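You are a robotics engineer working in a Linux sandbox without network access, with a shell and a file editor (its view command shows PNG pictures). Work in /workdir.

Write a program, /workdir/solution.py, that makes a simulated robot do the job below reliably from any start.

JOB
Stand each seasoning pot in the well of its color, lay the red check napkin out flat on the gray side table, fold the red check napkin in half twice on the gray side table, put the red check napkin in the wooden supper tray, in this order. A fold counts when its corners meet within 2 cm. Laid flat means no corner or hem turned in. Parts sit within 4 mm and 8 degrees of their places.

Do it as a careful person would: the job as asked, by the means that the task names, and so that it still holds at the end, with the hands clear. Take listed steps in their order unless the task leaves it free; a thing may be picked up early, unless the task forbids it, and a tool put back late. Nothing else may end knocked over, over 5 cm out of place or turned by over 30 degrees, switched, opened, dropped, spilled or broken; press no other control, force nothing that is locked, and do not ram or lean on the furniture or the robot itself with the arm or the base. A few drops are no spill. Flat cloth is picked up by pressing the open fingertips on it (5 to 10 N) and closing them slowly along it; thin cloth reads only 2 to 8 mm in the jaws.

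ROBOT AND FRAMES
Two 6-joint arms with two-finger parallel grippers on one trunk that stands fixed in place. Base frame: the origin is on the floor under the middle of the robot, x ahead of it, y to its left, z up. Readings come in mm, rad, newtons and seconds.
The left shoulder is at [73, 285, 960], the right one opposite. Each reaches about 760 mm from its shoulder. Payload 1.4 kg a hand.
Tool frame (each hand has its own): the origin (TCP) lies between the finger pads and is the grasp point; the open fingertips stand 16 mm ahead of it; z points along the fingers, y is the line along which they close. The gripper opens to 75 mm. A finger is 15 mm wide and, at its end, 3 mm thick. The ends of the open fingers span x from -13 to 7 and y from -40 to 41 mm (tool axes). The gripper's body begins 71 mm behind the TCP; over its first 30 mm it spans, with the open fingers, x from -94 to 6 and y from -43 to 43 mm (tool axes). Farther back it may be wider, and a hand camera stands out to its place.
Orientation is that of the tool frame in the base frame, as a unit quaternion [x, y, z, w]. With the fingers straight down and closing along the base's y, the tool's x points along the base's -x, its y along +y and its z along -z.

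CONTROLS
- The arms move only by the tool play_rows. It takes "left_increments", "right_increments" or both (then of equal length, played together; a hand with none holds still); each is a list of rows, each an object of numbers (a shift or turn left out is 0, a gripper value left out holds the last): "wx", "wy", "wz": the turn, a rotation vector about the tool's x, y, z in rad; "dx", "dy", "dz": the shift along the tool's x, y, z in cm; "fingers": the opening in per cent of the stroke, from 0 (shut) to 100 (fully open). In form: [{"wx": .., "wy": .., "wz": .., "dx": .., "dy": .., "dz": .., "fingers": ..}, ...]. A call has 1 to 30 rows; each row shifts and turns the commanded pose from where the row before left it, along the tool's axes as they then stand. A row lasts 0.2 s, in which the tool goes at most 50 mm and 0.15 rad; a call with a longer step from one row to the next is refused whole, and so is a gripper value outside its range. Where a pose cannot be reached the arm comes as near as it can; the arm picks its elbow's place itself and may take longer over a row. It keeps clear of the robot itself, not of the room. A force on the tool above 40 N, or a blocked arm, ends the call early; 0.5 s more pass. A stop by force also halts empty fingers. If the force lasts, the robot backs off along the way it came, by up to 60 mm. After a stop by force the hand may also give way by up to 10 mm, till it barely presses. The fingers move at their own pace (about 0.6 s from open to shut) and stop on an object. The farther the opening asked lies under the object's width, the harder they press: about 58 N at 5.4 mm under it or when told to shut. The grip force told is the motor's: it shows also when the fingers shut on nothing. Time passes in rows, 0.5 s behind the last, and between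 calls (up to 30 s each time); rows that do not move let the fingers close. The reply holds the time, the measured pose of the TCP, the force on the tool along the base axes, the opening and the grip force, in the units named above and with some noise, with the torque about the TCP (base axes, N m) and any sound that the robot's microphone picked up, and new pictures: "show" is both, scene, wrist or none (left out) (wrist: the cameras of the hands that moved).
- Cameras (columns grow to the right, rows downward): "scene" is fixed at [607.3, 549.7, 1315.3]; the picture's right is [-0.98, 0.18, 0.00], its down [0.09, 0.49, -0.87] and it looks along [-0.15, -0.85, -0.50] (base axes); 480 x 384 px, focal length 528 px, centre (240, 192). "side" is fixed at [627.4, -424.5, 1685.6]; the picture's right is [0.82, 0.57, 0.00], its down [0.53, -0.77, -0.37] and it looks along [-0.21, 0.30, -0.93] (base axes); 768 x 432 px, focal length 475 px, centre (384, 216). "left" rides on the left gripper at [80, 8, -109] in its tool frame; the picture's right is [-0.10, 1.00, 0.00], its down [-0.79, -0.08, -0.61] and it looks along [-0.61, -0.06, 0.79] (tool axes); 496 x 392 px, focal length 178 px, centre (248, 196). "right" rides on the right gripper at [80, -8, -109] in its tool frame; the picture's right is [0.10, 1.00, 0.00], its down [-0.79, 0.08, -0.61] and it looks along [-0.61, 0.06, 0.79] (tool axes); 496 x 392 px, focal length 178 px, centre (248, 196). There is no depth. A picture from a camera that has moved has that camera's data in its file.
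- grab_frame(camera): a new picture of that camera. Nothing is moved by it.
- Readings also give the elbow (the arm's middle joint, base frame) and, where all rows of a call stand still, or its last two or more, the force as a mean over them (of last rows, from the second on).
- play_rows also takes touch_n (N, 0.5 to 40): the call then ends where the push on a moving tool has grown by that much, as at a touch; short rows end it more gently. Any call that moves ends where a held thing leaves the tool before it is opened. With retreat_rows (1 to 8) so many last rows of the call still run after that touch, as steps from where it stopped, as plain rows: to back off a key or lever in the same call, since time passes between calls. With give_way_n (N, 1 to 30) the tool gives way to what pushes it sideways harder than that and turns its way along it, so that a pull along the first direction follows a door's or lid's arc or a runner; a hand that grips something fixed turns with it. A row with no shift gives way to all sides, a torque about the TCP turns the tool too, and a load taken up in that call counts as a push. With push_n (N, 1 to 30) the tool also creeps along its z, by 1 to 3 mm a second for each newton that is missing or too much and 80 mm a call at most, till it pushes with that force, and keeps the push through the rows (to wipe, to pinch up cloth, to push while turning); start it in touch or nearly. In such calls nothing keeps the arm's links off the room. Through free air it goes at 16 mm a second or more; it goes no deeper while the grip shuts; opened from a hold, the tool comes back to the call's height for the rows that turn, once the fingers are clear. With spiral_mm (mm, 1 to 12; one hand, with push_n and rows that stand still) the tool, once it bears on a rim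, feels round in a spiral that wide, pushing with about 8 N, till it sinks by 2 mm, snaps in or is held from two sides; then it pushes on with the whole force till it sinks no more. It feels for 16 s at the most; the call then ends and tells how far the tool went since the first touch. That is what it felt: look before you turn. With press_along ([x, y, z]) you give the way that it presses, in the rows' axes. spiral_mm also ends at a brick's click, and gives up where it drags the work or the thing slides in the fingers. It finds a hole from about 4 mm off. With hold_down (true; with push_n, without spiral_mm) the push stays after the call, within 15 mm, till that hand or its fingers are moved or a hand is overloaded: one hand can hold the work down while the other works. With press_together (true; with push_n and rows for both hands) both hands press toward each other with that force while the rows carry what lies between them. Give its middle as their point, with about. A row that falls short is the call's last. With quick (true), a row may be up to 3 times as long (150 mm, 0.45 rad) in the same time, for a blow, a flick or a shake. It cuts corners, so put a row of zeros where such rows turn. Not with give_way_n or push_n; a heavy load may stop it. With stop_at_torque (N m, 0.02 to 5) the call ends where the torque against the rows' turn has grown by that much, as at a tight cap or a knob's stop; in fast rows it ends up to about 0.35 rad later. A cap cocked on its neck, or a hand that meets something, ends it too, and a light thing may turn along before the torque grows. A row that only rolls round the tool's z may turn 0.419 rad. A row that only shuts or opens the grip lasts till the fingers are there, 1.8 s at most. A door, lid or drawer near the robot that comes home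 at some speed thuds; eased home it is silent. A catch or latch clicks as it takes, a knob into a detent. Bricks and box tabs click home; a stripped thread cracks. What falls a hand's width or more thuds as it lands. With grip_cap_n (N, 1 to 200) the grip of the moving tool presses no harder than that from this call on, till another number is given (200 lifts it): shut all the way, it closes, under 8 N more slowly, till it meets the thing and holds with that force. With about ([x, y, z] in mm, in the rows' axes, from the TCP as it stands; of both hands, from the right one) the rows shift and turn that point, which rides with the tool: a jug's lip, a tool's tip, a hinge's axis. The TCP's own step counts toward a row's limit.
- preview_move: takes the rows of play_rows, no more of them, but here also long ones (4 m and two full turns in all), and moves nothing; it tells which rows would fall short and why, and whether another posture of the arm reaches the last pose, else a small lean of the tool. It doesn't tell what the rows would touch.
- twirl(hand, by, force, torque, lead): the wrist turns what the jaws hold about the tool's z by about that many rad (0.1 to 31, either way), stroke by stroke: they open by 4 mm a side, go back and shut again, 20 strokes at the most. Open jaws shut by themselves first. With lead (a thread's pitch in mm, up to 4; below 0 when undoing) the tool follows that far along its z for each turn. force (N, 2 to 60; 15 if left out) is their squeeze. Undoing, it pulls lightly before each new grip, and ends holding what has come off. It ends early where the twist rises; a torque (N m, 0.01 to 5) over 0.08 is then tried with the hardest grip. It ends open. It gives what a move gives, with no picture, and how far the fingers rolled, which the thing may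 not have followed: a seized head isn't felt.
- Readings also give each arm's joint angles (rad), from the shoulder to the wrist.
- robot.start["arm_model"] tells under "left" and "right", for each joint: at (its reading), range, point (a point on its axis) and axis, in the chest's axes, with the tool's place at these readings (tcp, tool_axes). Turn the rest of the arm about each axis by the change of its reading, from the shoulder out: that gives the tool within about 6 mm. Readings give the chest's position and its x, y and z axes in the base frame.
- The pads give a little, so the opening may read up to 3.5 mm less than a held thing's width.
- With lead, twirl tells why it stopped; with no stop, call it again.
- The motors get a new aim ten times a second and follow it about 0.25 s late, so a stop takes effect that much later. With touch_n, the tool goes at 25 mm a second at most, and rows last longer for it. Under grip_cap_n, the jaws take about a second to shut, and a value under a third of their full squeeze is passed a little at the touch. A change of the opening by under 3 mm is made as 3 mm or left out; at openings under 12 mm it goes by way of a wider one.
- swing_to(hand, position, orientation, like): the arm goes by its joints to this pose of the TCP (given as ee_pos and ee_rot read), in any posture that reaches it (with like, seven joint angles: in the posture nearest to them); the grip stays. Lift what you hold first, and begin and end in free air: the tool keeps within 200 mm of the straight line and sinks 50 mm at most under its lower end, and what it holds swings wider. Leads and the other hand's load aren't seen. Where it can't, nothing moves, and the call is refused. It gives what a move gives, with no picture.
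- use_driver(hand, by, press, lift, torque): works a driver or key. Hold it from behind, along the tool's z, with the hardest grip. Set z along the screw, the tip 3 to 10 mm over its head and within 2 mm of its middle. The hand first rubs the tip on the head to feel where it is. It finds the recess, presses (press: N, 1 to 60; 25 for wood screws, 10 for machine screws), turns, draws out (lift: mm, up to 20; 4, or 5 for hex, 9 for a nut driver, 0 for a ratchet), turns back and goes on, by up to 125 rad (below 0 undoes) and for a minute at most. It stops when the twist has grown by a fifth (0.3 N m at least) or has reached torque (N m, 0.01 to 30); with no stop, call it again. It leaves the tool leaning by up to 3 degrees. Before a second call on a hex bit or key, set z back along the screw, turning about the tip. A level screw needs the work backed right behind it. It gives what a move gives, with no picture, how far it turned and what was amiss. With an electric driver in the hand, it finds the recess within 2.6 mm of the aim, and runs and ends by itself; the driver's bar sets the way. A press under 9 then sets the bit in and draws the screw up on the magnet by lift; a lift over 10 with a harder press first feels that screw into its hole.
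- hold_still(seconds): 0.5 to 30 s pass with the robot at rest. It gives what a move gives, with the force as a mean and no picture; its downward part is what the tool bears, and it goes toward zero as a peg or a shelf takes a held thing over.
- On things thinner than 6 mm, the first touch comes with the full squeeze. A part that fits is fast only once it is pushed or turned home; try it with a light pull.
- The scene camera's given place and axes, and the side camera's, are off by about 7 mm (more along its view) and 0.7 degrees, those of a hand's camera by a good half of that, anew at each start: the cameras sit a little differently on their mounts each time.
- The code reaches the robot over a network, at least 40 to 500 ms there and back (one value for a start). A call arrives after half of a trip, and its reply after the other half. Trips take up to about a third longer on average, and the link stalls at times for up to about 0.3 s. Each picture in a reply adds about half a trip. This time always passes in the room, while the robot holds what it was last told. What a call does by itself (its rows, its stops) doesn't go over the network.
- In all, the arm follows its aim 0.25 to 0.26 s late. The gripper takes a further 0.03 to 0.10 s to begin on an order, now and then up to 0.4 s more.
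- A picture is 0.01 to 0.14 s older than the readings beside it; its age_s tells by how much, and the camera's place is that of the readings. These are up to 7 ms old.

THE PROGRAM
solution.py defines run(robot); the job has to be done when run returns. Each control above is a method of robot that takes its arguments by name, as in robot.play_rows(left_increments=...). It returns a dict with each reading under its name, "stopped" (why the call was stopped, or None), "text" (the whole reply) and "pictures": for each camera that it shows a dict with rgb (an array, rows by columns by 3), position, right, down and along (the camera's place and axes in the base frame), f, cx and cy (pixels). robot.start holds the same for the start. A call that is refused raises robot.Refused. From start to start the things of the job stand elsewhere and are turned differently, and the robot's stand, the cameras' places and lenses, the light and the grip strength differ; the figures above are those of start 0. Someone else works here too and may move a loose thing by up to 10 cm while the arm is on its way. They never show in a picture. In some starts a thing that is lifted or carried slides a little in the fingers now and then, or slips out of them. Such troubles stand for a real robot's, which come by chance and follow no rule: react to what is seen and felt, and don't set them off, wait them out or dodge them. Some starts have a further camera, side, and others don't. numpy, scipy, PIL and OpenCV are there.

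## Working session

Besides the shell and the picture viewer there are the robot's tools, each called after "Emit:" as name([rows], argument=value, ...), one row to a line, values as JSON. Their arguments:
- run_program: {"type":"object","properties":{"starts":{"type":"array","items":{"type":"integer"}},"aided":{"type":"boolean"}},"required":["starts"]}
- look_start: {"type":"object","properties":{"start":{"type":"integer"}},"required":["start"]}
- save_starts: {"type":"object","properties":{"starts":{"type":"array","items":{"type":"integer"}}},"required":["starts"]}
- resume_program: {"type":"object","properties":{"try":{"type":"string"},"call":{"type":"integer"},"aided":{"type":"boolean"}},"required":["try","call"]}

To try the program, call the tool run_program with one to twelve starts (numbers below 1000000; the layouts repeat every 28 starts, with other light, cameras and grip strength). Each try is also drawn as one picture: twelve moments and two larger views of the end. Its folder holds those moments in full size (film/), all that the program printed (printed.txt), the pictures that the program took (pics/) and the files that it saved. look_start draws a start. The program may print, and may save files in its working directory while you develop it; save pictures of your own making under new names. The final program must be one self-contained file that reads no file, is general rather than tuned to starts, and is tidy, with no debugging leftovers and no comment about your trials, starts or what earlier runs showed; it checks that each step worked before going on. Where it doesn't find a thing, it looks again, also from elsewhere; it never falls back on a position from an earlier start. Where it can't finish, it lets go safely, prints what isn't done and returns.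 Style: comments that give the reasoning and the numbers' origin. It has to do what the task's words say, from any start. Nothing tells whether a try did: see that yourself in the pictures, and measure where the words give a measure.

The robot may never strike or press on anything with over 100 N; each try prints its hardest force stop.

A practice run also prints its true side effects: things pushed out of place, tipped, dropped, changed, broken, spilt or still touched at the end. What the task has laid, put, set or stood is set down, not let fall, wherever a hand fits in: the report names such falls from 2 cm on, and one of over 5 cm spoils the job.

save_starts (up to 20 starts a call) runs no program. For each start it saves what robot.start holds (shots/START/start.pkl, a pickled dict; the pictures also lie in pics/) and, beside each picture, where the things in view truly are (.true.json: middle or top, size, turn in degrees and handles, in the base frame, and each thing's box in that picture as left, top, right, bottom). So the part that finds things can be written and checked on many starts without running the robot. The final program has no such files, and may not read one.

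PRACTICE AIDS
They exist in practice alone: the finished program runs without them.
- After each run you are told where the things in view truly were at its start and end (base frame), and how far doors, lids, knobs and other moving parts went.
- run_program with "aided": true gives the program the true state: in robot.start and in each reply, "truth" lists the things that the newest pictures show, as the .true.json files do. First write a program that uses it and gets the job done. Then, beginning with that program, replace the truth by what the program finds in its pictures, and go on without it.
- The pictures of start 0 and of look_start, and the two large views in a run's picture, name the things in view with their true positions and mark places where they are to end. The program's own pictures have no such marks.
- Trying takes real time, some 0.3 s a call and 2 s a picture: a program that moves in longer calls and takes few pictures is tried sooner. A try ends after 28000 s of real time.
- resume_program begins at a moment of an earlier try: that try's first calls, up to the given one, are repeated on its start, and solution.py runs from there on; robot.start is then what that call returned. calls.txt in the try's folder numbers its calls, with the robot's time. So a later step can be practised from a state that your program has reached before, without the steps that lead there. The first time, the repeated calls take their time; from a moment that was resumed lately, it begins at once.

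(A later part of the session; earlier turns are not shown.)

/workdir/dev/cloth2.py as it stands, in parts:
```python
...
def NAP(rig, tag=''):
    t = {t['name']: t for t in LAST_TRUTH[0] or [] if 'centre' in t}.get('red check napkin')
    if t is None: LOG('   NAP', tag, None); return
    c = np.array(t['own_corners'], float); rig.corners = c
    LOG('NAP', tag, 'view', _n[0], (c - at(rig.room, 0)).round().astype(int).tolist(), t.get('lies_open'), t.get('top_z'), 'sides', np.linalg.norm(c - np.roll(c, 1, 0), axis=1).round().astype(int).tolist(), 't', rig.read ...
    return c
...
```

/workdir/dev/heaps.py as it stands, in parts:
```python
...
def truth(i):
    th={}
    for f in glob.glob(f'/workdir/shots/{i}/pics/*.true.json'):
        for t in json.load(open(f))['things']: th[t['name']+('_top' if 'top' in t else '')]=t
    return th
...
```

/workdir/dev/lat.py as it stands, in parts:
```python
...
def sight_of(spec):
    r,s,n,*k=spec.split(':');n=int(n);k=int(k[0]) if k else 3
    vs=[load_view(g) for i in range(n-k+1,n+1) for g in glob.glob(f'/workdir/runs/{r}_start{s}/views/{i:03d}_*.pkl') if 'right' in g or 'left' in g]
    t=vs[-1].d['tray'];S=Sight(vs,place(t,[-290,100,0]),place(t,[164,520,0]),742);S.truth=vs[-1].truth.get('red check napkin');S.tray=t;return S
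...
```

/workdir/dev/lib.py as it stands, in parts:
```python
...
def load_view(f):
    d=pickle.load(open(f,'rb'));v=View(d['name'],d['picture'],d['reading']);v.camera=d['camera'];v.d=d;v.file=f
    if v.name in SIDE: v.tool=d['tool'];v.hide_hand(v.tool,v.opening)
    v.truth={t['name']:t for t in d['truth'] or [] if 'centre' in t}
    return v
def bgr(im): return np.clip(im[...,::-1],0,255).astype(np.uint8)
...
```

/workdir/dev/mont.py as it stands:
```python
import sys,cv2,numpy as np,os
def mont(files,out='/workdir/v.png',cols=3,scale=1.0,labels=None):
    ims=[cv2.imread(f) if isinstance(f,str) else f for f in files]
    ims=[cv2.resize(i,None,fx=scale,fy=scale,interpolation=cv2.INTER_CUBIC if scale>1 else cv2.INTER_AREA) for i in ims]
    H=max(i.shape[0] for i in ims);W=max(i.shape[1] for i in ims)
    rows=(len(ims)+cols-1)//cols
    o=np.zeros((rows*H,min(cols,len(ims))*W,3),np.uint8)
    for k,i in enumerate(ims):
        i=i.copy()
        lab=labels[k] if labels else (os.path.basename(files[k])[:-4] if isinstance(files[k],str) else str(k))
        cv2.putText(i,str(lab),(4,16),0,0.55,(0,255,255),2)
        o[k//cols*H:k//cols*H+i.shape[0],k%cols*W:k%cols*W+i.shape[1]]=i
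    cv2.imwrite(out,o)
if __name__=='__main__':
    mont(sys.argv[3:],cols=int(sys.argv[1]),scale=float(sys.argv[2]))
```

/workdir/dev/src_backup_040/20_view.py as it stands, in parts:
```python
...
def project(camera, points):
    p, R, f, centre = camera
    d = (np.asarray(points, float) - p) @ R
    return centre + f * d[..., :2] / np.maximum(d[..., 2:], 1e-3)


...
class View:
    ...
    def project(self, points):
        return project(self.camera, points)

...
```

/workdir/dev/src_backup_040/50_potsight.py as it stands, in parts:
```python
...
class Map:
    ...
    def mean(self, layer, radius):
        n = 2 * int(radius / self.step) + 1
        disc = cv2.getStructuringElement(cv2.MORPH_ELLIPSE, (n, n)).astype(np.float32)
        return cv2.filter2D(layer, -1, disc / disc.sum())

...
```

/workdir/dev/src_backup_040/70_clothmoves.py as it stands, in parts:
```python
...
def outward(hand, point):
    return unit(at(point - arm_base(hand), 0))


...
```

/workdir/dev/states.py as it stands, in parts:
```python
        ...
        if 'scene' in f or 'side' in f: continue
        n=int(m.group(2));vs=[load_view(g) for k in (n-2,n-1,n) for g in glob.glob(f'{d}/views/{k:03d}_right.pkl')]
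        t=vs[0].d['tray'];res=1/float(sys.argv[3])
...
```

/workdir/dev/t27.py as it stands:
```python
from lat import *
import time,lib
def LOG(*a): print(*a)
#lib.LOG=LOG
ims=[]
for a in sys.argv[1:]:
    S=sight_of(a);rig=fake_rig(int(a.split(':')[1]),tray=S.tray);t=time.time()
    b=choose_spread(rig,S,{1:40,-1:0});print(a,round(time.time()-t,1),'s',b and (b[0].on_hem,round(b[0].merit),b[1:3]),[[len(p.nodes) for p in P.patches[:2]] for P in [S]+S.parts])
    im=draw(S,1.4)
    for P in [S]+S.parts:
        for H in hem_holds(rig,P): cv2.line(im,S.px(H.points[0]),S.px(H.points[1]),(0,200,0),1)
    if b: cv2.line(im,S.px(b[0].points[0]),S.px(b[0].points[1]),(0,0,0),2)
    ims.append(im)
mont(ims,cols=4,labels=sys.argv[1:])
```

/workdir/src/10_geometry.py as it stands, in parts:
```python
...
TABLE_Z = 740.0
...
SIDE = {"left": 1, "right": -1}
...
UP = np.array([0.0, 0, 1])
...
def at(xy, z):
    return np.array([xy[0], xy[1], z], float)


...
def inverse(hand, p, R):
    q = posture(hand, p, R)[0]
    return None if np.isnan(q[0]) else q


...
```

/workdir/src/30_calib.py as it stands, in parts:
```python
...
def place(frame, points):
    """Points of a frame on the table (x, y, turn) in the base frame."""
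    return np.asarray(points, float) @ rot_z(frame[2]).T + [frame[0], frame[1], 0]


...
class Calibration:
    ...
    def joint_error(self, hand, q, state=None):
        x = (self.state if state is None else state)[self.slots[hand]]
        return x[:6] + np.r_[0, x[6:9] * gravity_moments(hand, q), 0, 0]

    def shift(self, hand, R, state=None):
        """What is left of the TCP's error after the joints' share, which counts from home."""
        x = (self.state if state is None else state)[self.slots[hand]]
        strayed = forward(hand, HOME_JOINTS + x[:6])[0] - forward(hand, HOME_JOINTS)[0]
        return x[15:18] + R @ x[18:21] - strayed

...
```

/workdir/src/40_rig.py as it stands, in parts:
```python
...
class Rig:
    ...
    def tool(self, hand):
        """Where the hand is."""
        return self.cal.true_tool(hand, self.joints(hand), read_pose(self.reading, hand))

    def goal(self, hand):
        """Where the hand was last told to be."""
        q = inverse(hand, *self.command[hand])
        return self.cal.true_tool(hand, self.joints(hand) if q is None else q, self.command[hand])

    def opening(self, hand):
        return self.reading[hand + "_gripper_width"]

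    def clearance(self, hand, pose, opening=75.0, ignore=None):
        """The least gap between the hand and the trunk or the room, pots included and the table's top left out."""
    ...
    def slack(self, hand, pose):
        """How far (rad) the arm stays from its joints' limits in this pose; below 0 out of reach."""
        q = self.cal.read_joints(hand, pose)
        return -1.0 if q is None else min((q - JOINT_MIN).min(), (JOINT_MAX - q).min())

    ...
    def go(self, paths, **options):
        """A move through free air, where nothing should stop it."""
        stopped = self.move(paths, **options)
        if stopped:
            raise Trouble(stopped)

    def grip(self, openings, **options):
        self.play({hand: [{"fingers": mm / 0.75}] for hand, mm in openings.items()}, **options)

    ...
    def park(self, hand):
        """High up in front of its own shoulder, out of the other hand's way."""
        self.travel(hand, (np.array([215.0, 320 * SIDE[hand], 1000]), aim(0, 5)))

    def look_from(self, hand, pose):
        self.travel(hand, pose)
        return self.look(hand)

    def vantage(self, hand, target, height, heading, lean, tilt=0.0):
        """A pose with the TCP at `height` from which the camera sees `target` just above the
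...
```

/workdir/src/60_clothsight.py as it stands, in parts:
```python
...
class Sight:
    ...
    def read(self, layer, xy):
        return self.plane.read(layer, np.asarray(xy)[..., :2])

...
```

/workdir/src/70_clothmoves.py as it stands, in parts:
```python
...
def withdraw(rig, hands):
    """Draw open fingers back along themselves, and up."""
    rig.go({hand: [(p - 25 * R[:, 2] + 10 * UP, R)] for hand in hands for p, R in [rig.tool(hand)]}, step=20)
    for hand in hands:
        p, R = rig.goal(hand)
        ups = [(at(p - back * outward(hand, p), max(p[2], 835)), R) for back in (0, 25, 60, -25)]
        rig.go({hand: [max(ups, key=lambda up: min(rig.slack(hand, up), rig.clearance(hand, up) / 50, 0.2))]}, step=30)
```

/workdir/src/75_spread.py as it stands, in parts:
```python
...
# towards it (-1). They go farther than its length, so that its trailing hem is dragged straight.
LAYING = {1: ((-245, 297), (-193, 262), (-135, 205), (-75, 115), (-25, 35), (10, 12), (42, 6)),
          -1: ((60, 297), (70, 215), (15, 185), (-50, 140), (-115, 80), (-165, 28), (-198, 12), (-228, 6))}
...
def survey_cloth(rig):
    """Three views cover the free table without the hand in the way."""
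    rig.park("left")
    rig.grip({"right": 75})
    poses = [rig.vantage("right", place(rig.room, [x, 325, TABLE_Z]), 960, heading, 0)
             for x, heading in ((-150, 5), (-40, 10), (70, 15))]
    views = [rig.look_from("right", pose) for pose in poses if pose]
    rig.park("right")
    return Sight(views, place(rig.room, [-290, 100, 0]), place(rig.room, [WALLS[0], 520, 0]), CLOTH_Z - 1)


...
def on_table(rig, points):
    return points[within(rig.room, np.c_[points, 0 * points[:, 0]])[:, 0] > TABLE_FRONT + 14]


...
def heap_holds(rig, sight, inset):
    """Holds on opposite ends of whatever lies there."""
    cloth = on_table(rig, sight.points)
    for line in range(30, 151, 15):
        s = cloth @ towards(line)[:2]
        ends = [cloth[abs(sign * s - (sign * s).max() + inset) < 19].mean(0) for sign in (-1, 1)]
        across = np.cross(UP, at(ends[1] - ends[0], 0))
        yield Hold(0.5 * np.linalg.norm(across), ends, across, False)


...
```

View /workdir/v.png

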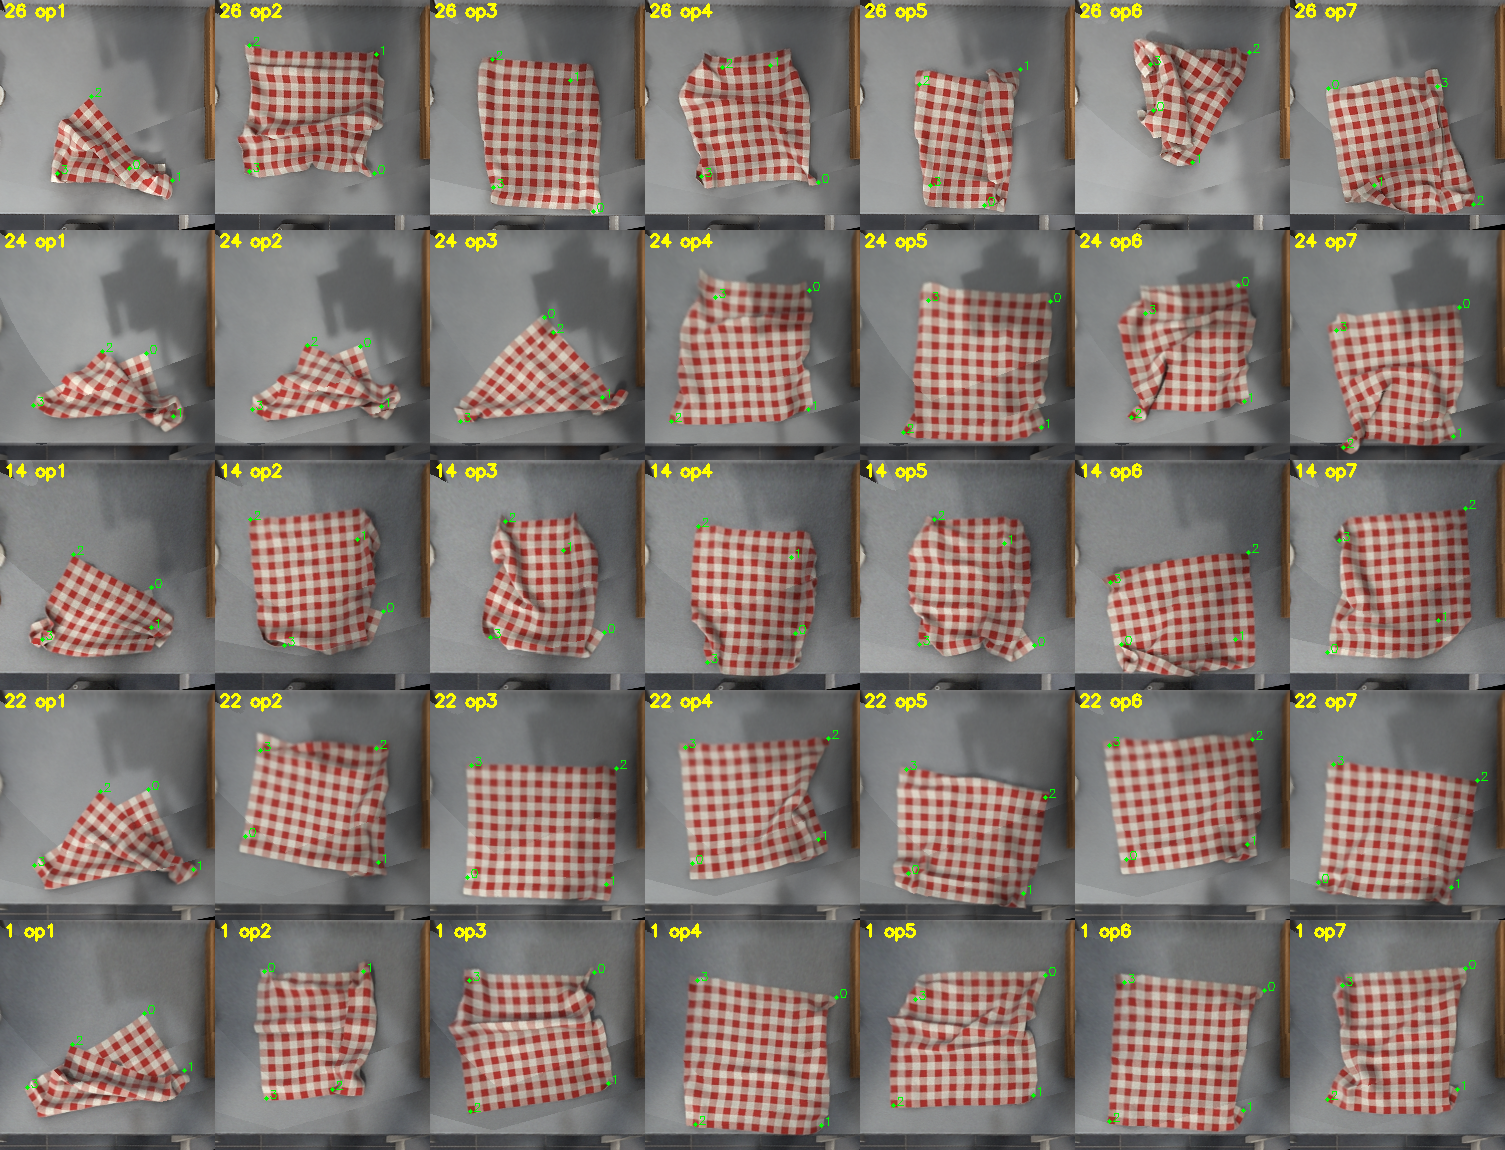

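```bash
cd /workdir/dev; cat > hang.py <<'E'
# usage: hang.py run starts tagregex [scale]: fixed-camera views at NAP tags
from lib import *
import re
ims=[];lab=[];n=0
for s in sys.argv[2].split(','):
    d=f'/workdir/runs/{sys.argv[1]}_start{s}';k=0
    for l in open(d+'/log.txt'):
        m=re.match(r'NAP (\S+) view (\d+)',l)
        if not m or not re.search(sys.argv[3],m.group(1)): continue
        f=glob.glob(f'{d}/views/{int(m.group(2)):03d}_*.pkl')[0]
        if 'scene' not in f and 'side' not in f: continue
        v=load_view(f);c=np.mean(v.truth['red check napkin']['own_corners'],0) if 'red check napkin' in v.truth else np.r_[v.d['tray'][:2]+[-100,313],850]
        u,w=v.project(c).astype(int);im=np.pad(bgr(v.image*1.2),((300,300),(300,300),(0,0)))[w+200:w+400,u+200:u+400]
        ims.append(cv2.resize(im,None,fx=float(sys.argv[4]),fy=float(sys.argv[4]),interpolation=cv2.INTER_CUBIC));lab.append(f'{s} {m.group(1)} {m.group(2)}');k+=1
    n=max(n,k)
mont(ims,cols=min(n,int(1700/ims[0].shape[1])),labels=lab)
E
python3 hang.py 041 14,22,1,26 taut 1.15; grep -E "^(NAP|OP|   taut)" ../runs/041_start14/log.txt | cut -c1-170; grep -n "def lay" -A22 cloth1.py cloth2.py | head -70
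```

```text
NAP op0 view 36 [[-32, 366, 741], [-5, 265, 741], [129, 319, 741], [38, 468, 765]] 0.28 800.0 sides [126, 105, 144, 176] t 163.7 real 182 call 0
OP heap-1 313 [[2.0, 285.0], [98.0, 468.0]]
   taut 224 212 2.4 3.0
NAP taut view 37 [[5, 233, 897], [56, 212, 1030], [93, 334, 903], [8, 452, 1027]] 0.22 1064.0 sides [255, 144, 180, 191] t 208.8 real 295 call 0
NAP low view 38 [[-82, 228, 741], [-161, 213, 748], [-21, 373, 754], [-196, 446, 748]] 0.37 783.0 sides [246, 81, 213, 190] t 217.1 real 321 call 0
NAP op1 view 41 [[-90, 228, 741], [-170, 227, 744], [-24, 383, 743], [-194, 446, 741]] 0.43 776.0 sides [242, 80, 214, 181] t 238.0 real 343 call 0
OP hem+1 313 [[-151.0, 203.0], [-60.0, 345.0]]
   taut 175 167 1.8 2.1
NAP taut view 42 [[-232, 201, 838], [-269, 216, 1035], [-238, 401, 1015], [-292, 411, 809]] 0.19 1073.0 sides [220, 201, 189, 213] t 270.5 real 405 call 0
NAP low view 43 [[-137, 194, 741], [7, 242, 741], [51, 422, 746], [-204, 392, 756]] 0.68 779.0 sides [210, 152, 185, 257] t 279.2 real 423 call 0
NAP op2 view 46 [[-137, 194, 741], [7, 246, 742], [46, 459, 741], [-205, 392, 755]] 0.72 779.0 sides [210, 153, 217, 260] t 301.7 real 451 call 0
OP hem+1 313 [[56.0, 267.0], [42.0, 409.0]]
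   taut 150 140 2.1 2.1
NAP taut view 47 [[-251, 198, 784], [-267, 274, 991], [-247, 389, 1015], [-287, 431, 813]] 0.17 1063.0 sides [238, 221, 119, 210] t 342.6 real 532 call 0
NAP low view 48 [[-179, 182, 741], [-16, 264, 741], [42, 377, 741], [-189, 409, 763]] 0.6 777.0 sides [228, 182, 127, 234] t 351.2 real 554 call 0
NAP op3 view 51 [[-179, 182, 741], [-15, 264, 741], [43, 380, 741], [-189, 409, 763]] 0.63 777.0 sides [228, 183, 130, 235] t 369.2 real 573 call 0
OP hem-1 313 [[-182.0, 395.0], [-204.0, 252.0]]
   taut 167 151 2.4 1.8
NAP taut view 52 [[72, 240, 991], [83, 233, 887], [66, 412, 841], [49, 393, 1029]] 0.2 1077.0 sides [159, 105, 186, 190] t 411.5 real 649 call 0
NAP low view 53 [[-180, 231, 741], [-29, 238, 742], [33, 424, 741], [-236, 394, 741]] 0.72 777.0 sides [172, 151, 196, 271] t 420.6 real 674 call 0
NAP op4 view 56 [[-182, 230, 741], [-29, 238, 742], [33, 424, 741], [-239, 406, 746]] 0.74 771.0 sides [185, 153, 196, 273] t 438.1 real 689 call 0
OP hem+1 313 [[12.0, 239.0], [23.0, 376.0]]
   taut 137 127 1.8 1.8
NAP taut view 57 [[-304, 198, 783], [-253, 287, 965], [-239, 383, 1016], [-287, 419, 802]] 0.16 1058.0 sides [222, 209, 110, 222] t 486.3 real 768 call 0
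NAP low view 58 [[-206, 181, 743], [-9, 254, 752], [40, 372, 741], [-204, 412, 750]] 0.65 774.0 sides [231, 210, 128, 247] t 495.4 real 786 call 0
NAP op5 view 61 [[-206, 181, 743], [-2, 242, 750], [46, 382, 741], [-204, 412, 750]] 0.68 774.0 sides [231, 213, 148, 252] t 513.2 real 801 call 0
OP hem-1 313 [[-187.0, 213.0], [-0.0, 208.0]]
   taut 220 212 2.4 1.8
NAP taut view 62 [[78, 426, 1062], [67, 213, 983], [41, 170, 899], [64, 420, 855]] 0.18 1062.0 sides [208, 227, 98, 255] t 556.6 real 879 call 0
NAP low view 63 [[-192, 417, 754], [-196, 211, 750], [-20, 184, 741], [-80, 458, 772]] 0.67 772.0 sides [121, 206, 178, 282] t 565.4 real 900 call 0
NAP op6 view 66 [[-203, 437, 755], [-194, 209, 744], [-19, 184, 741], [-79, 460, 771]] 0.72 771.0 sides [127, 228, 177, 284] t 587.4 real 926 call 0
OP hem+1 313 [[-31.0, 238.0], [-62.0, 423.0]]
   taut 197 189 1.5 1.8
NAP taut view 67 [[-291, 440, 778], [-229, 204, 809], [-220, 218, 1027], [-277, 420, 1035]] 0.19 1056.0 sides [258, 246, 219, 210] t 621.0 real 979 call 0
NAP low view 68 [[-219, 456, 749], [-155, 234, 741], [69, 214, 741], [6, 425, 757]] 0.78 769.0 sides [227, 231, 225, 221] t 629.6 real 1000 call 0
NAP op7 view 71 [[-219, 456, 749], [-155, 234, 741], [69, 180, 741], [5, 432, 759]] 0.82 767.0 sides [226, 231, 230, 261] t 652.3 real 1026 call 0
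```

View /workdir/v.png

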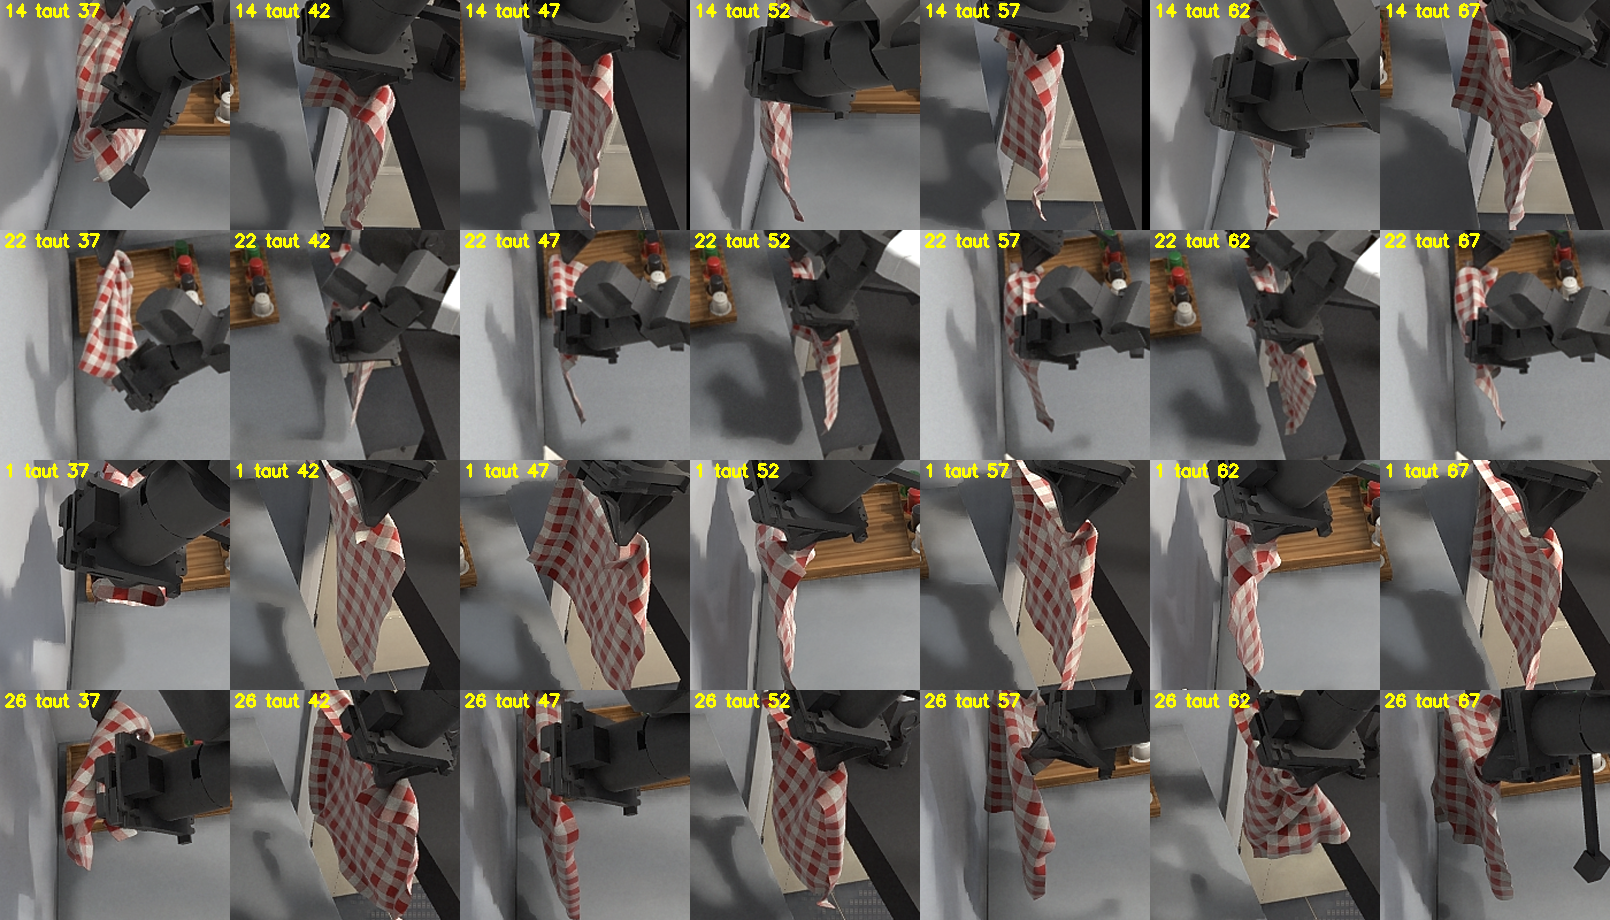

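```bash
cd /workdir/runs; for s in 12 25; do echo == $s; sed -n '/CLOTH/,$p' 041_start$s/log.txt | grep -v option | cut -c1-150 | tail -n +2 | head -48 | tail -n $([ $s = 12 ] && echo 48 || echo 0); done | head -30;  sed -n '/NAP op4/,$p' 041_start25/log.txt | cut -c1-170 | head -40; echo == 8; tail -8 041_start8/log.txt| cut -c1-170; echo == 6; tail -4 041_start6/log.txt | cut -c1-170; sed -n '1,/CLOTH/p' 041_start6/log.txt | grep -E "survey|check|done" | cut -c1-170; echo == 24; sed -n '1,/CLOTH/p' 041_start24/log.txt | grep -E "survey|check|done|STOP" | cut -c1-170
```

```text
== 12
NAP op0 view 56 [[-118, 302, 745], [-64, 241, 741], [-21, 271, 741], [-79, 460, 753]] 0.21 799.0 sides [163, 82, 52, 198] t 302.9 real 290 call 0
   patches [9, 6, 4, 4] [0, 0, 0, 0]
OP heap-1 313 [[-49.0, 255.0], [-0.0, 466.0]]
   pressed left [ -0.2 466.5] (32, 36) [-0.2  0.5 -4. ]
   pinched [-2.4  2.4 -2.4] w 0.0 t 316.1
   pressed left [ -0.2 466.5] (32, 36) [-0.2  1.3 -4.2]
   pinched [-2.1  3.9 -3.5] w 0.0 t 325.3
NAP op1 view 59 [[-118, 302, 745], [-64, 241, 741], [-21, 271, 741], [-79, 460, 753]] 0.21 799.0 sides [163, 82, 52, 198] t 344.7 real 321 call 0
   patches [9, 6, 4, 4] [0, 0, 0, 0]
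OP heap-1 313 [[-22.0, 277.0], [-1.0, 471.0]]
   pressed left [ -1.2 471.3] (24, 28) [-0.9  0.6 -3.7]
   pinched [-2.9  2.4 -1.7] w 0.0 t 358.0
   pressed left [ -1.2 471.3] (24, 28) [-0.2  1.2 -4.2]
   pinched [-2.3  3.3 -2.7] w 0.0 t 366.7
NAP op2 view 62 [[-118, 302, 745], [-64, 241, 741], [-21, 271, 741], [-79, 460, 753]] 0.21 799.0 sides [163, 82, 52, 198] t 385.8 real 348 call 0
   patches [9, 6, 4, 4] [0, 0, 0, 0]
OP heap-1 313 [[-28.0, 287.0], [-6.0, 452.0]]
   pressed left [ -5.8 451.9] (7, 20) [-0.1 -0.2 -3.5]
   pinched [-0.9  0.8 -1.5] w 0.0 t 399.5
   pressed left [ -5.8 451.9] (7, 20) [-0.4  0.4 -3.7]
   pinched [-0.4  2.4 -2.8] w 0.0 t 410.4
NAP op3 view 65 [[-118, 302, 745], [-64, 241, 741], [-21, 271, 741], [-89, 461, 755]] 0.21 799.0 sides [162, 82, 52, 202] t 429.5 real 388 call 0
   patches [9, 7, 4, 4, 4] [0, 0, 0, 0]
OP heap-1 313 [[-26.0, 299.0], [-7.0, 448.0]]
   pressed left [ -6.5 448.1] (7, 20) [-0.2  0.1 -3.4]
   pinched [-1.4  1.5 -1.5] w 0.0 t 443.9
   pressed left [ -6.5 448.1] (7, 20) [-1.2  0.4 -3.6]
   pinched [-0.4  3.2 -2.8] w 0.0 t 453.3
NAP op4 view 68 [[-118, 302, 745], [-64, 241, 741], [-21, 271, 741], [-92, 460, 755]] 0.21 799.0 sides [160, 82, 52, 202] t 472.1 real 429 call 0
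NAP op4 view 56 [[-253, 304, 744], [-190, 385, 742], [-29, 402, 744], [-14, 269, 745]] 0.44 769.0 sides [242, 103, 162, 134] t 434.2 real 665 call 0
   patches [149] [3, 10, 2, 9]
   option 311 True 1 313 [[-214.0, 273.0], [-28.0, 268.0]] None
   option 311 True 1 335 [[-214.0, 273.0], [-28.0, 268.0]] None
   option 311 True 1 352 [[-214.0, 273.0], [-28.0, 268.0]] None
   option 301 True 1 313 [[-23.0, 374.0], [-179.0, 387.0]] 30
OP hem+1 313 [[-23.0, 374.0], [-179.0, 387.0]]
   pressed left [-179.5  387.4] (-95, 20) [-0.6 -0.1 -4.2]
   pinched [-1.3  0.5 -2. ] w 2.1 t 449.7
   pressed right [-23.1 373.6] (85, 44) [-0.   2.5  0.1]
   pinched [-4.6  3.7  0.5] w 3.2 t 467.5
   taut 159 150 2.1 3.0
NAP taut view 57 [[-295, 321, 992], [-287, 330, 1026], [-299, 295, 989], [-287, 226, 987]] 0.14 1075.0 sides [95, 36, 52, 70] t 474.2 real 746 call 0
NAP low view 58 [[-20, 323, 756], [-10, 328, 771], [-37, 307, 743], [-49, 244, 752]] 0.17 792.0 sides [84, 19, 44, 65] t 483.1 real 771 call 0
   TEXT ['left hand out of reach, approached as far as the arm can: row 1 (row 1: the arm is stretched; short by 0.0 mm and 0.052 rad)']
NAP op5 view 61 [[-38, 319, 756], [-11, 312, 764], [-38, 303, 742], [-50, 243, 751]] 0.2 784.0 sides [77, 29, 36, 62] t 501.2 real 788 call 0
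   patches [20, 14, 6] [2, 4, 1, 0]
   option 70 False -1 313 [[-24.0, 276.0], [72.0, 379.0]] None
   option 70 False -1 335 [[-24.0, 276.0], [72.0, 379.0]] None
   option 70 False -1 352 [[-24.0, 276.0], [72.0, 379.0]] None
   option 70 False -1 313 [[24.0, 250.0], [52.0, 388.0]] None
   option 70 False -1 335 [[24.0, 250.0], [52.0, 388.0]] None
   option 70 False -1 352 [[24.0, 250.0], [52.0, 388.0]] None
   option 70 False -1 313 [[-16.0, 268.0], [66.0, 381.0]] None
   option 70 False -1 335 [[-16.0, 268.0], [66.0, 381.0]] None
   option 70 False -1 352 [[-16.0, 268.0], [66.0, 381.0]] None
   option 69 False -1 313 [[8.0, 259.0], [58.0, 386.0]] None
   option 69 False -1 335 [[8.0, 259.0], [58.0, 386.0]] None
   option 69 False -1 352 [[8.0, 259.0], [58.0, 386.0]] None
   option 68 False -1 313 [[-0.0, 262.0], [63.0, 383.0]] None
   option 68 False -1 335 [[-0.0, 262.0], [63.0, 383.0]] None
   option 68 False -1 352 [[-0.0, 262.0], [63.0, 383.0]] None
   option 67 False -1 313 [[3.0, 262.0], [62.0, 383.0]] None
   option 67 False -1 335 [[3.0, 262.0], [62.0, 383.0]] None
   option 67 False -1 352 [[3.0, 262.0], [62.0, 383.0]] None
   option 66 False -1 313 [[33.0, 248.0], [39.0, 380.0]] None
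   option 66 False -1 335 [[33.0, 248.0], [39.0, 380.0]] None
   option 66 False -1 352 [[33.0, 248.0], [39.0, 380.0]] None
   option 50 False -1 313 [[38.0, 250.0], [12.0, 347.0]] None
   option 50 False -1 335 [[38.0, 250.0], [12.0, 347.0]] None
== 8
   option 81 False -1 313 [[11.0, 307.0], [115.0, 431.0]] None
   option 81 False -1 335 [[11.0, 307.0], [115.0, 431.0]] None
   option 81 False -1 352 [[11.0, 307.0], [115.0, 431.0]] None
OP heap-1 313 [[26.0, 297.0], [87.0, 456.0]]
   pressed left [ 86.7 456. ] (-6, 44) [-2.8  1.  -5.3]
   pinched [-6.7  3.1 -3.7] w 0.0 t 160.7
   pressed left [ 86.7 456. ] (-6, 44) [-3.5  0.4 -6.4]
TROUBLE the left hand has no way to [661.  79. 759.]
== 6
   taut 215 207 2.1 1.8
NAP taut view 83 [[58, 423, 1016], [125, 435, 827], [54, 215, 771], [33, 219, 1020]] 0.14 1066.0 sides [206, 201, 238, 250] t 427.8 real 622 call 0
NAP low view 84 [[-225, 431, 752], [44, 442, 753], [30, 154, 741], [-255, 216, 748]] 0.87 765.0 sides [217, 269, 289, 292] t 437.1 real 641 call 0
TROUBLE the right hand has no way to [ 247. -135.  794.]
survey {'black': [326.0, -169.0]}
done black False False 40.9
survey {'green': [300.0, -168.0], 'red': [259.0, -232.0], 'black': [346.0, -179.0], 'white': [212.0, -233.0]}
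done black False False 57.5
survey {'green': [301.0, -170.0], 'red': [260.0, -235.0], 'black': [341.0, -159.0], 'white': [250.0, -316.0]}
done black False False 75.9
survey {'black': [335.0, -181.0]}
done black False False 88.8
survey {'green': [300.0, -168.0], 'red': [259.0, -233.0], 'white': [301.0, -127.0]}
done red True True 125.5
done white False False 132.3
survey {'black': [327.0, -178.0]}
done black False False 146.1
survey {'green': [300.0, -168.0]}
done green True True 179.3
survey {'black': [325.0, -173.0]}
done black False False 192.4
survey {}
survey {'black': [442.0, -185.0], 'white': [250.0, -316.0]}
done black False False 218.5
== 24
survey {'green': [354.0, -242.0], 'red': [402.0, -444.0], 'black': [419.0, -163.0], 'white': [392.0, -361.0]}
done green True True 82.6
done black True True 109.3
done white True True 133.9
   STOP ['right'] stopped in row 11 (right hand): the held thing left the tool; the commanded pose is now th 152.6
done red True False 152.6
survey {}
survey {}
survey {}
survey {}
survey {}
survey {}
survey {}
survey {}
```

```bash
cd /workdir; sed -n 1,95p src/30_calib.py
```

```text
# ---------------------------------------------------------- self-calibration
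def place(frame, points):
    """Points of a frame on the table (x, y, turn) in the base frame."""
    return np.asarray(points, float) @ rot_z(frame[2]).T + [frame[0], frame[1], 0]


def within(frame, points):
    return (np.asarray(points, float) - [frame[0], frame[1], 0]) @ rot_z(frame[2])


def gravity_moments(hand, q):
    """Rough moments (N m) of the arm's weight on shoulder, elbow and wrist, less their mid values."""
    p, R, joints = forward(hand, q)
    out = unit(np.r_[joints[0, :2] - arm_base(hand)[:2], 0])
    weights = np.array([joints[:2].mean(0), joints[1:3].mean(0), joints[2], p + R @ [-40, 0, -130]]) @ out
    newtons = np.array([12.0, 10, 4, 11])
    return np.array([newtons[k:] @ (weights[k:] - joints[j] @ out) for j, k in ((0, 0), (1, 1), (2, 3))]) / 1e3 - [9, 5, 0]


def tray_outline(eye):
    """Edges between wood and anything else as seen from `eye`, all in the tray's frame:
    points, tangents, and the direction away from the wood. The four rings come first."""
    a = np.linspace(0, 2 * np.pi, 28, endpoint=False)
    out = np.c_[np.cos(a), np.sin(a), 0 * a]
    parts = [(well + RING_RADIUS * out, np.cross(UP, out), -out) for well in WELLS]
    for axis in (0, 1):
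        for sign in (-1, 1):
            n, t = sign * np.eye(3)[axis], np.eye(3)[1 - axis]
            # A wall that faces the camera shows its foot against the table, any other its rim.
            z = TABLE_Z if eye @ n > TRAY_HALF[axis] else TRAY_RIM_Z
            s = np.linspace(-1, 1, 24)[:, None] * (TRAY_HALF[1 - axis] - 4)
            parts.append((n * TRAY_HALF[axis] + s * t + z * UP, np.tile(t, (24, 1)), np.tile(n, (24, 1))))
    return [np.vstack(x) for x in zip(*parts)]


def tray_template(step):
    """Grid points in the tray's frame, weighted +1 where wood should be and less than 0 around."""
    grid = np.mgrid[-176:177:step, -144:145:step].reshape(2, -1).T.astype(float)
    in_ring = np.linalg.norm(grid[:, None] - WELLS[:, :2], axis=2).min(1) < RING_RADIUS
    weight = np.where((abs(grid) < TRAY_HALF).all(1), np.where(in_ring, -0.3, 1), -1)
    return np.c_[grid, np.full(len(grid), 757.0)], weight


class Calibration:
    """An iterated Kalman filter for what the readings do not tell.

    The wrists are off by degrees, through fixed offsets of the joints and through sag, so the
    hands stray from their readings the more they leave their home posture. Every picture of
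    the tray, whose shape is known, refines those errors, the cameras' mounts and the tray's
    place together. Pictures of the fingertips tie each camera to its hand.
    """

    # Spreads before any picture. An arm has 6 joint offsets (rad), 3 sags (rad per N m), its
    # camera's turn (rad) and shift (mm) on the mount, and shifts of its base and tool (mm).
    ARM = ([0.008] * 3 + [0.05, 0.04, 0.05] + [0.001, 0.002, 0.005]
           + [0.007] * 3 + [4] * 3 + [3] * 3 + [2, 1, 3])
    FIXED = [0.012] * 3 + [8] * 3
    TRAY = [25, 25, 0.05]
    PLAY = np.radians([0.15, 0.15, 0.15, 0.25, 0.25, 0.25])   # of the joints, anew in each picture

    def __init__(self, tray, cameras):
        self.slots, spread = {}, list(self.TRAY)
        for name in cameras:
            part = self.ARM if name in SIDE else self.FIXED
            self.slots[name] = np.arange(len(spread), len(spread) + len(part))
            spread += part
        self.spread = np.array(spread)
        self.state = np.r_[tray, np.zeros(len(spread) - 3)]
        self.cov = np.eye(len(spread))   # in units of self.spread

    @property
    def tray(self):
        return self.state[:3]

    def joint_error(self, hand, q, state=None):
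        x = (self.state if state is None else state)[self.slots[hand]]
        return x[:6] + np.r_[0, x[6:9] * gravity_moments(hand, q), 0, 0]

    def shift(self, hand, R, state=None):
        """What is left of the TCP's error after the joints' share, which counts from home."""
        x = (self.state if state is None else state)[self.slots[hand]]
        strayed = forward(hand, HOME_JOINTS + x[:6])[0] - forward(hand, HOME_JOINTS)[0]
        return x[15:18] + R @ x[18:21] - strayed

    def true_tool(self, hand, q, read, state=None, play=0.0):
        p0, R0, _ = forward(hand, q)
        p1, R1, _ = forward(hand, q + self.joint_error(hand, q, state) + play)
        return read[0] + p1 - p0 + self.shift(hand, R1, state), R1 @ R0.T @ read[1]

    def read_joints(self, hand, pose):
        """The joint readings at which the hand truly has this pose, or None."""
        q = inverse(hand, pose[0] - self.shift(hand, pose[1]), pose[1])
        return None if q is None else q - self.joint_error(hand, q)
```

```bash
cd /workdir/dev; python3 - <<'E'
from lib import *
def V(s,n): return load_view(glob.glob(f'/workdir/runs/041_start{s}/views/{n:03d}_*.pkl')[0])
ims=[];lab=[]
for s,n in [(12,54),(12,55),(12,56),(8,35),(25,55),(25,57),(25,60),(6,12),(6,13),(6,14),(6,15),(6,16)]:
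    v=V(s,n);ims.append(cv2.resize(bgr(v.image*1.2),(420,332)));lab.append(f'{s}:{n}')
mont(ims,cols=4,labels=lab)
E
```

```text
(no output)
```

View /workdir/v.png

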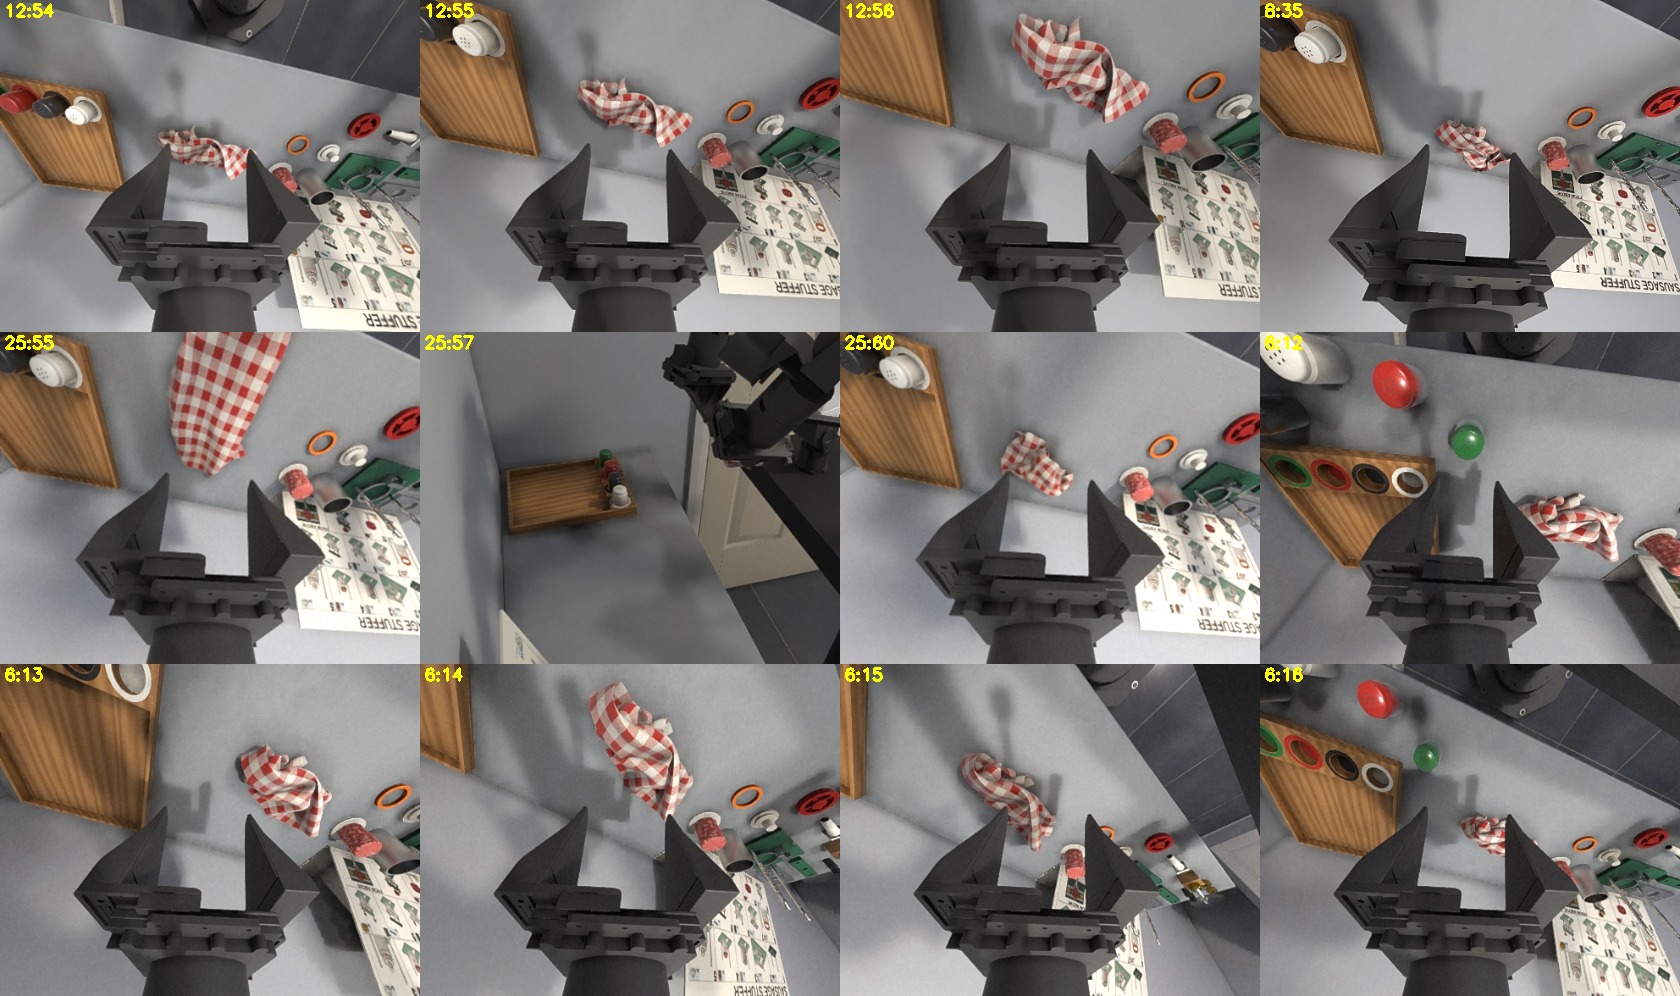

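```bash
cd /workdir; python3 - <<'E'
s=open('src/75_spread.py').read()
s=s.replace('''LAYING = {1: ((-245, 297), (-193, 262), (-135, 205), (-75, 115), (-25, 35), (10, 12), (42, 6)),''','''LAYING = {1: ((-262, 297), (-258, 215), (-228, 140), (-170, 80), (-100, 42), (-25, 20), (20, 12), (46, 6)),''')
s=s.replace('''    """Three views cover the free table without the hand in the way."""
    rig.park("left")
    rig.grip({"right": 75})
    poses = [rig.vantage("right", place(rig.room, [x, 325, TABLE_Z]), 960, heading, 0)
             for x, heading in ((-150, 5), (-40, 10), (70, 15))]
    views = [rig.look_from("right", pose) for pose in poses if pose]
    rig.park("right")
''','''    """These views cover the free table from both sides, without the hand in the way."""
    views = []
    rig.grip({hand: 75 for hand in SIDE})
    rig.park("right")
    for hand, tour in (("left", [(-20, 410, -15)]), ("right", [(-150, 300, 5), (-40, 280, 10), (70, 320, 15)])):
        poses = [rig.vantage(hand, place(rig.room, [x, y, TABLE_Z]), 960, heading, 0) for x, y, heading in tour]
        views += [rig.look_from(hand, pose) for pose in poses if pose]
        rig.park(hand)
''')
s=s.replace('''    cloth = on_table(rig, sight.points)
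''','''    # What stands up hides the table behind it, but another piece of table in each view.
    solid = np.all([(part.cloth > 0) | (part.seen < 1) for part in [sight] + sight.parts], 0)
    cloth = on_table(rig, sight.xy[solid & (sight.cloth > 0)])
''')
open('src/75_spread.py','w').write(s)
s=open('src/30_calib.py').read()
s=s.replace('''        """The joint readings at which the hand truly has this pose, or None."""
        q = inverse(hand, pose[0] - self.shift(hand, pose[1]), pose[1])
        return None if q is None else q - self.joint_error(hand, q)''','''        """The joint readings at which the hand truly has this pose, or all but, or None."""
        for short in (0, 4, 8, 12):
            q = inverse(hand, pose[0] - self.shift(hand, pose[1]) - short * outward(hand, pose[0]), pose[1])
            if q is not None:
                return q - self.joint_error(hand, q)
        return None''')
open('src/30_calib.py','w').write(s)
s=open('src/70_clothmoves.py').read()
s=s.replace('''    rig.go({hand: [(p - 25 * R[:, 2] + 10 * UP, R)] for hand in hands for p, R in [rig.tool(hand)]}, step=20)
    for hand in hands:
        p, R = rig.goal(hand)
        ups = [(at(p - back * outward(hand, p), max(p[2], 835)), R) for back in (0, 25, 60, -25)]
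        rig.go({hand: [max(ups, key=lambda up: min(rig.slack(hand, up), rig.clearance(hand, up) / 50, 0.2))]}, step=30)''','''    for hand in hands:
        p, R = rig.tool(hand)
        ways = [[(first, R), (at(first - back * outward(hand, p), max(first[2], 835)), R)]
                for first in (p - 25 * R[:, 2] + 10 * UP, p + 30 * UP) for back in (0, 25, 60, -25)]
        rig.go({hand: max(ways, key=lambda way: min(min(rig.slack(hand, pose), rig.clearance(hand, pose, rig.opening(hand)) / 30, 0.1)
                                                    for pose in way))}, step=20)''')
open('src/70_clothmoves.py','w').write(s)
for f in ('dev/lat.py',):
    s=open(f).read()
    s=s.replace("k=int(k[0]) if k else 3","k=int(k[0]) if k else (4 if int(r)>41 else 3)")
    open(f,'w').write(s)
s=open('dev/states.py').read()
s=s.replace("for k in (n-2,n-1,n) for g in glob.glob(f'{d}/views/{k:03d}_right.pkl')]","for k in range(n-(3 if int(sys.argv[1])>41 else 2),n+1) for g in glob.glob(f'{d}/views/{k:03d}_[rl]*.pkl')]")
open('dev/states.py','w').write(s)
E
cd dev; python3 t27.py 041:25:41 041:26:41 041:1:41 041:22:46 041:6:77  041:6:82 041:14:46 041:14:71 2>&1 | cut -c1-120; grep "NAP op" ../runs/041_start6/log.txt | cut -c1-20
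python3 - <<'E'
from lib import *
# pot surveys in start 6
vs=[load_view(f) for f in sorted(glob.glob('/workdir/runs/041_start6/views/*right.pkl'))]
print([v.file[-13:-10] for v in vs][:24])
mont([cv2.resize(bgr(v.image*1.2),(420,332)) for v in vs[5:17]],cols=4,labels=[v.file[-13:-10] for v in vs[5:17]])
E
```

```text
041:25:41 0.5 s (True, 229, (1, 313)) [[142, 16], [132, 9], [137, 15], [88]]
041:26:41 0.6 s (True, 274, (1, 313)) [[37, 25], [18, 16], [37, 25], [15]]
041:1:41 1.2 s (True, 192, (1, 313)) [[62, 12], [35, 19], [67, 14], [25, 9]]
041:22:46 0.7 s (True, 343, (-1, 313)) [[264, 4], [177, 4], [259], [195, 8]]
041:6:77 0.6 s (True, 272, (1, 313)) [[81, 29], [81, 14], [81, 30], [20, 17]]
041:6:82 0.7 s (True, 281, (1, 313)) [[119, 65], [102, 34], [114, 51], [66, 58]]
041:14:46 0.5 s (True, 291, (1, 313)) [[254], [238], [243, 4], [172]]
041:14:71 0.5 s (True, 310, (1, 313)) [[310], [255], [292, 4], [176]]
NAP op0 view 72 [[-1
NAP op1 view 77 [[24
NAP op2 view 82 [[62
['001', '002', '003', '008', '009', '010', '011', '012', '013', '014', '015', '016', '017', '018', '019', '020', '021', '022', '023', '024', '025', '026', '027', '028']
```

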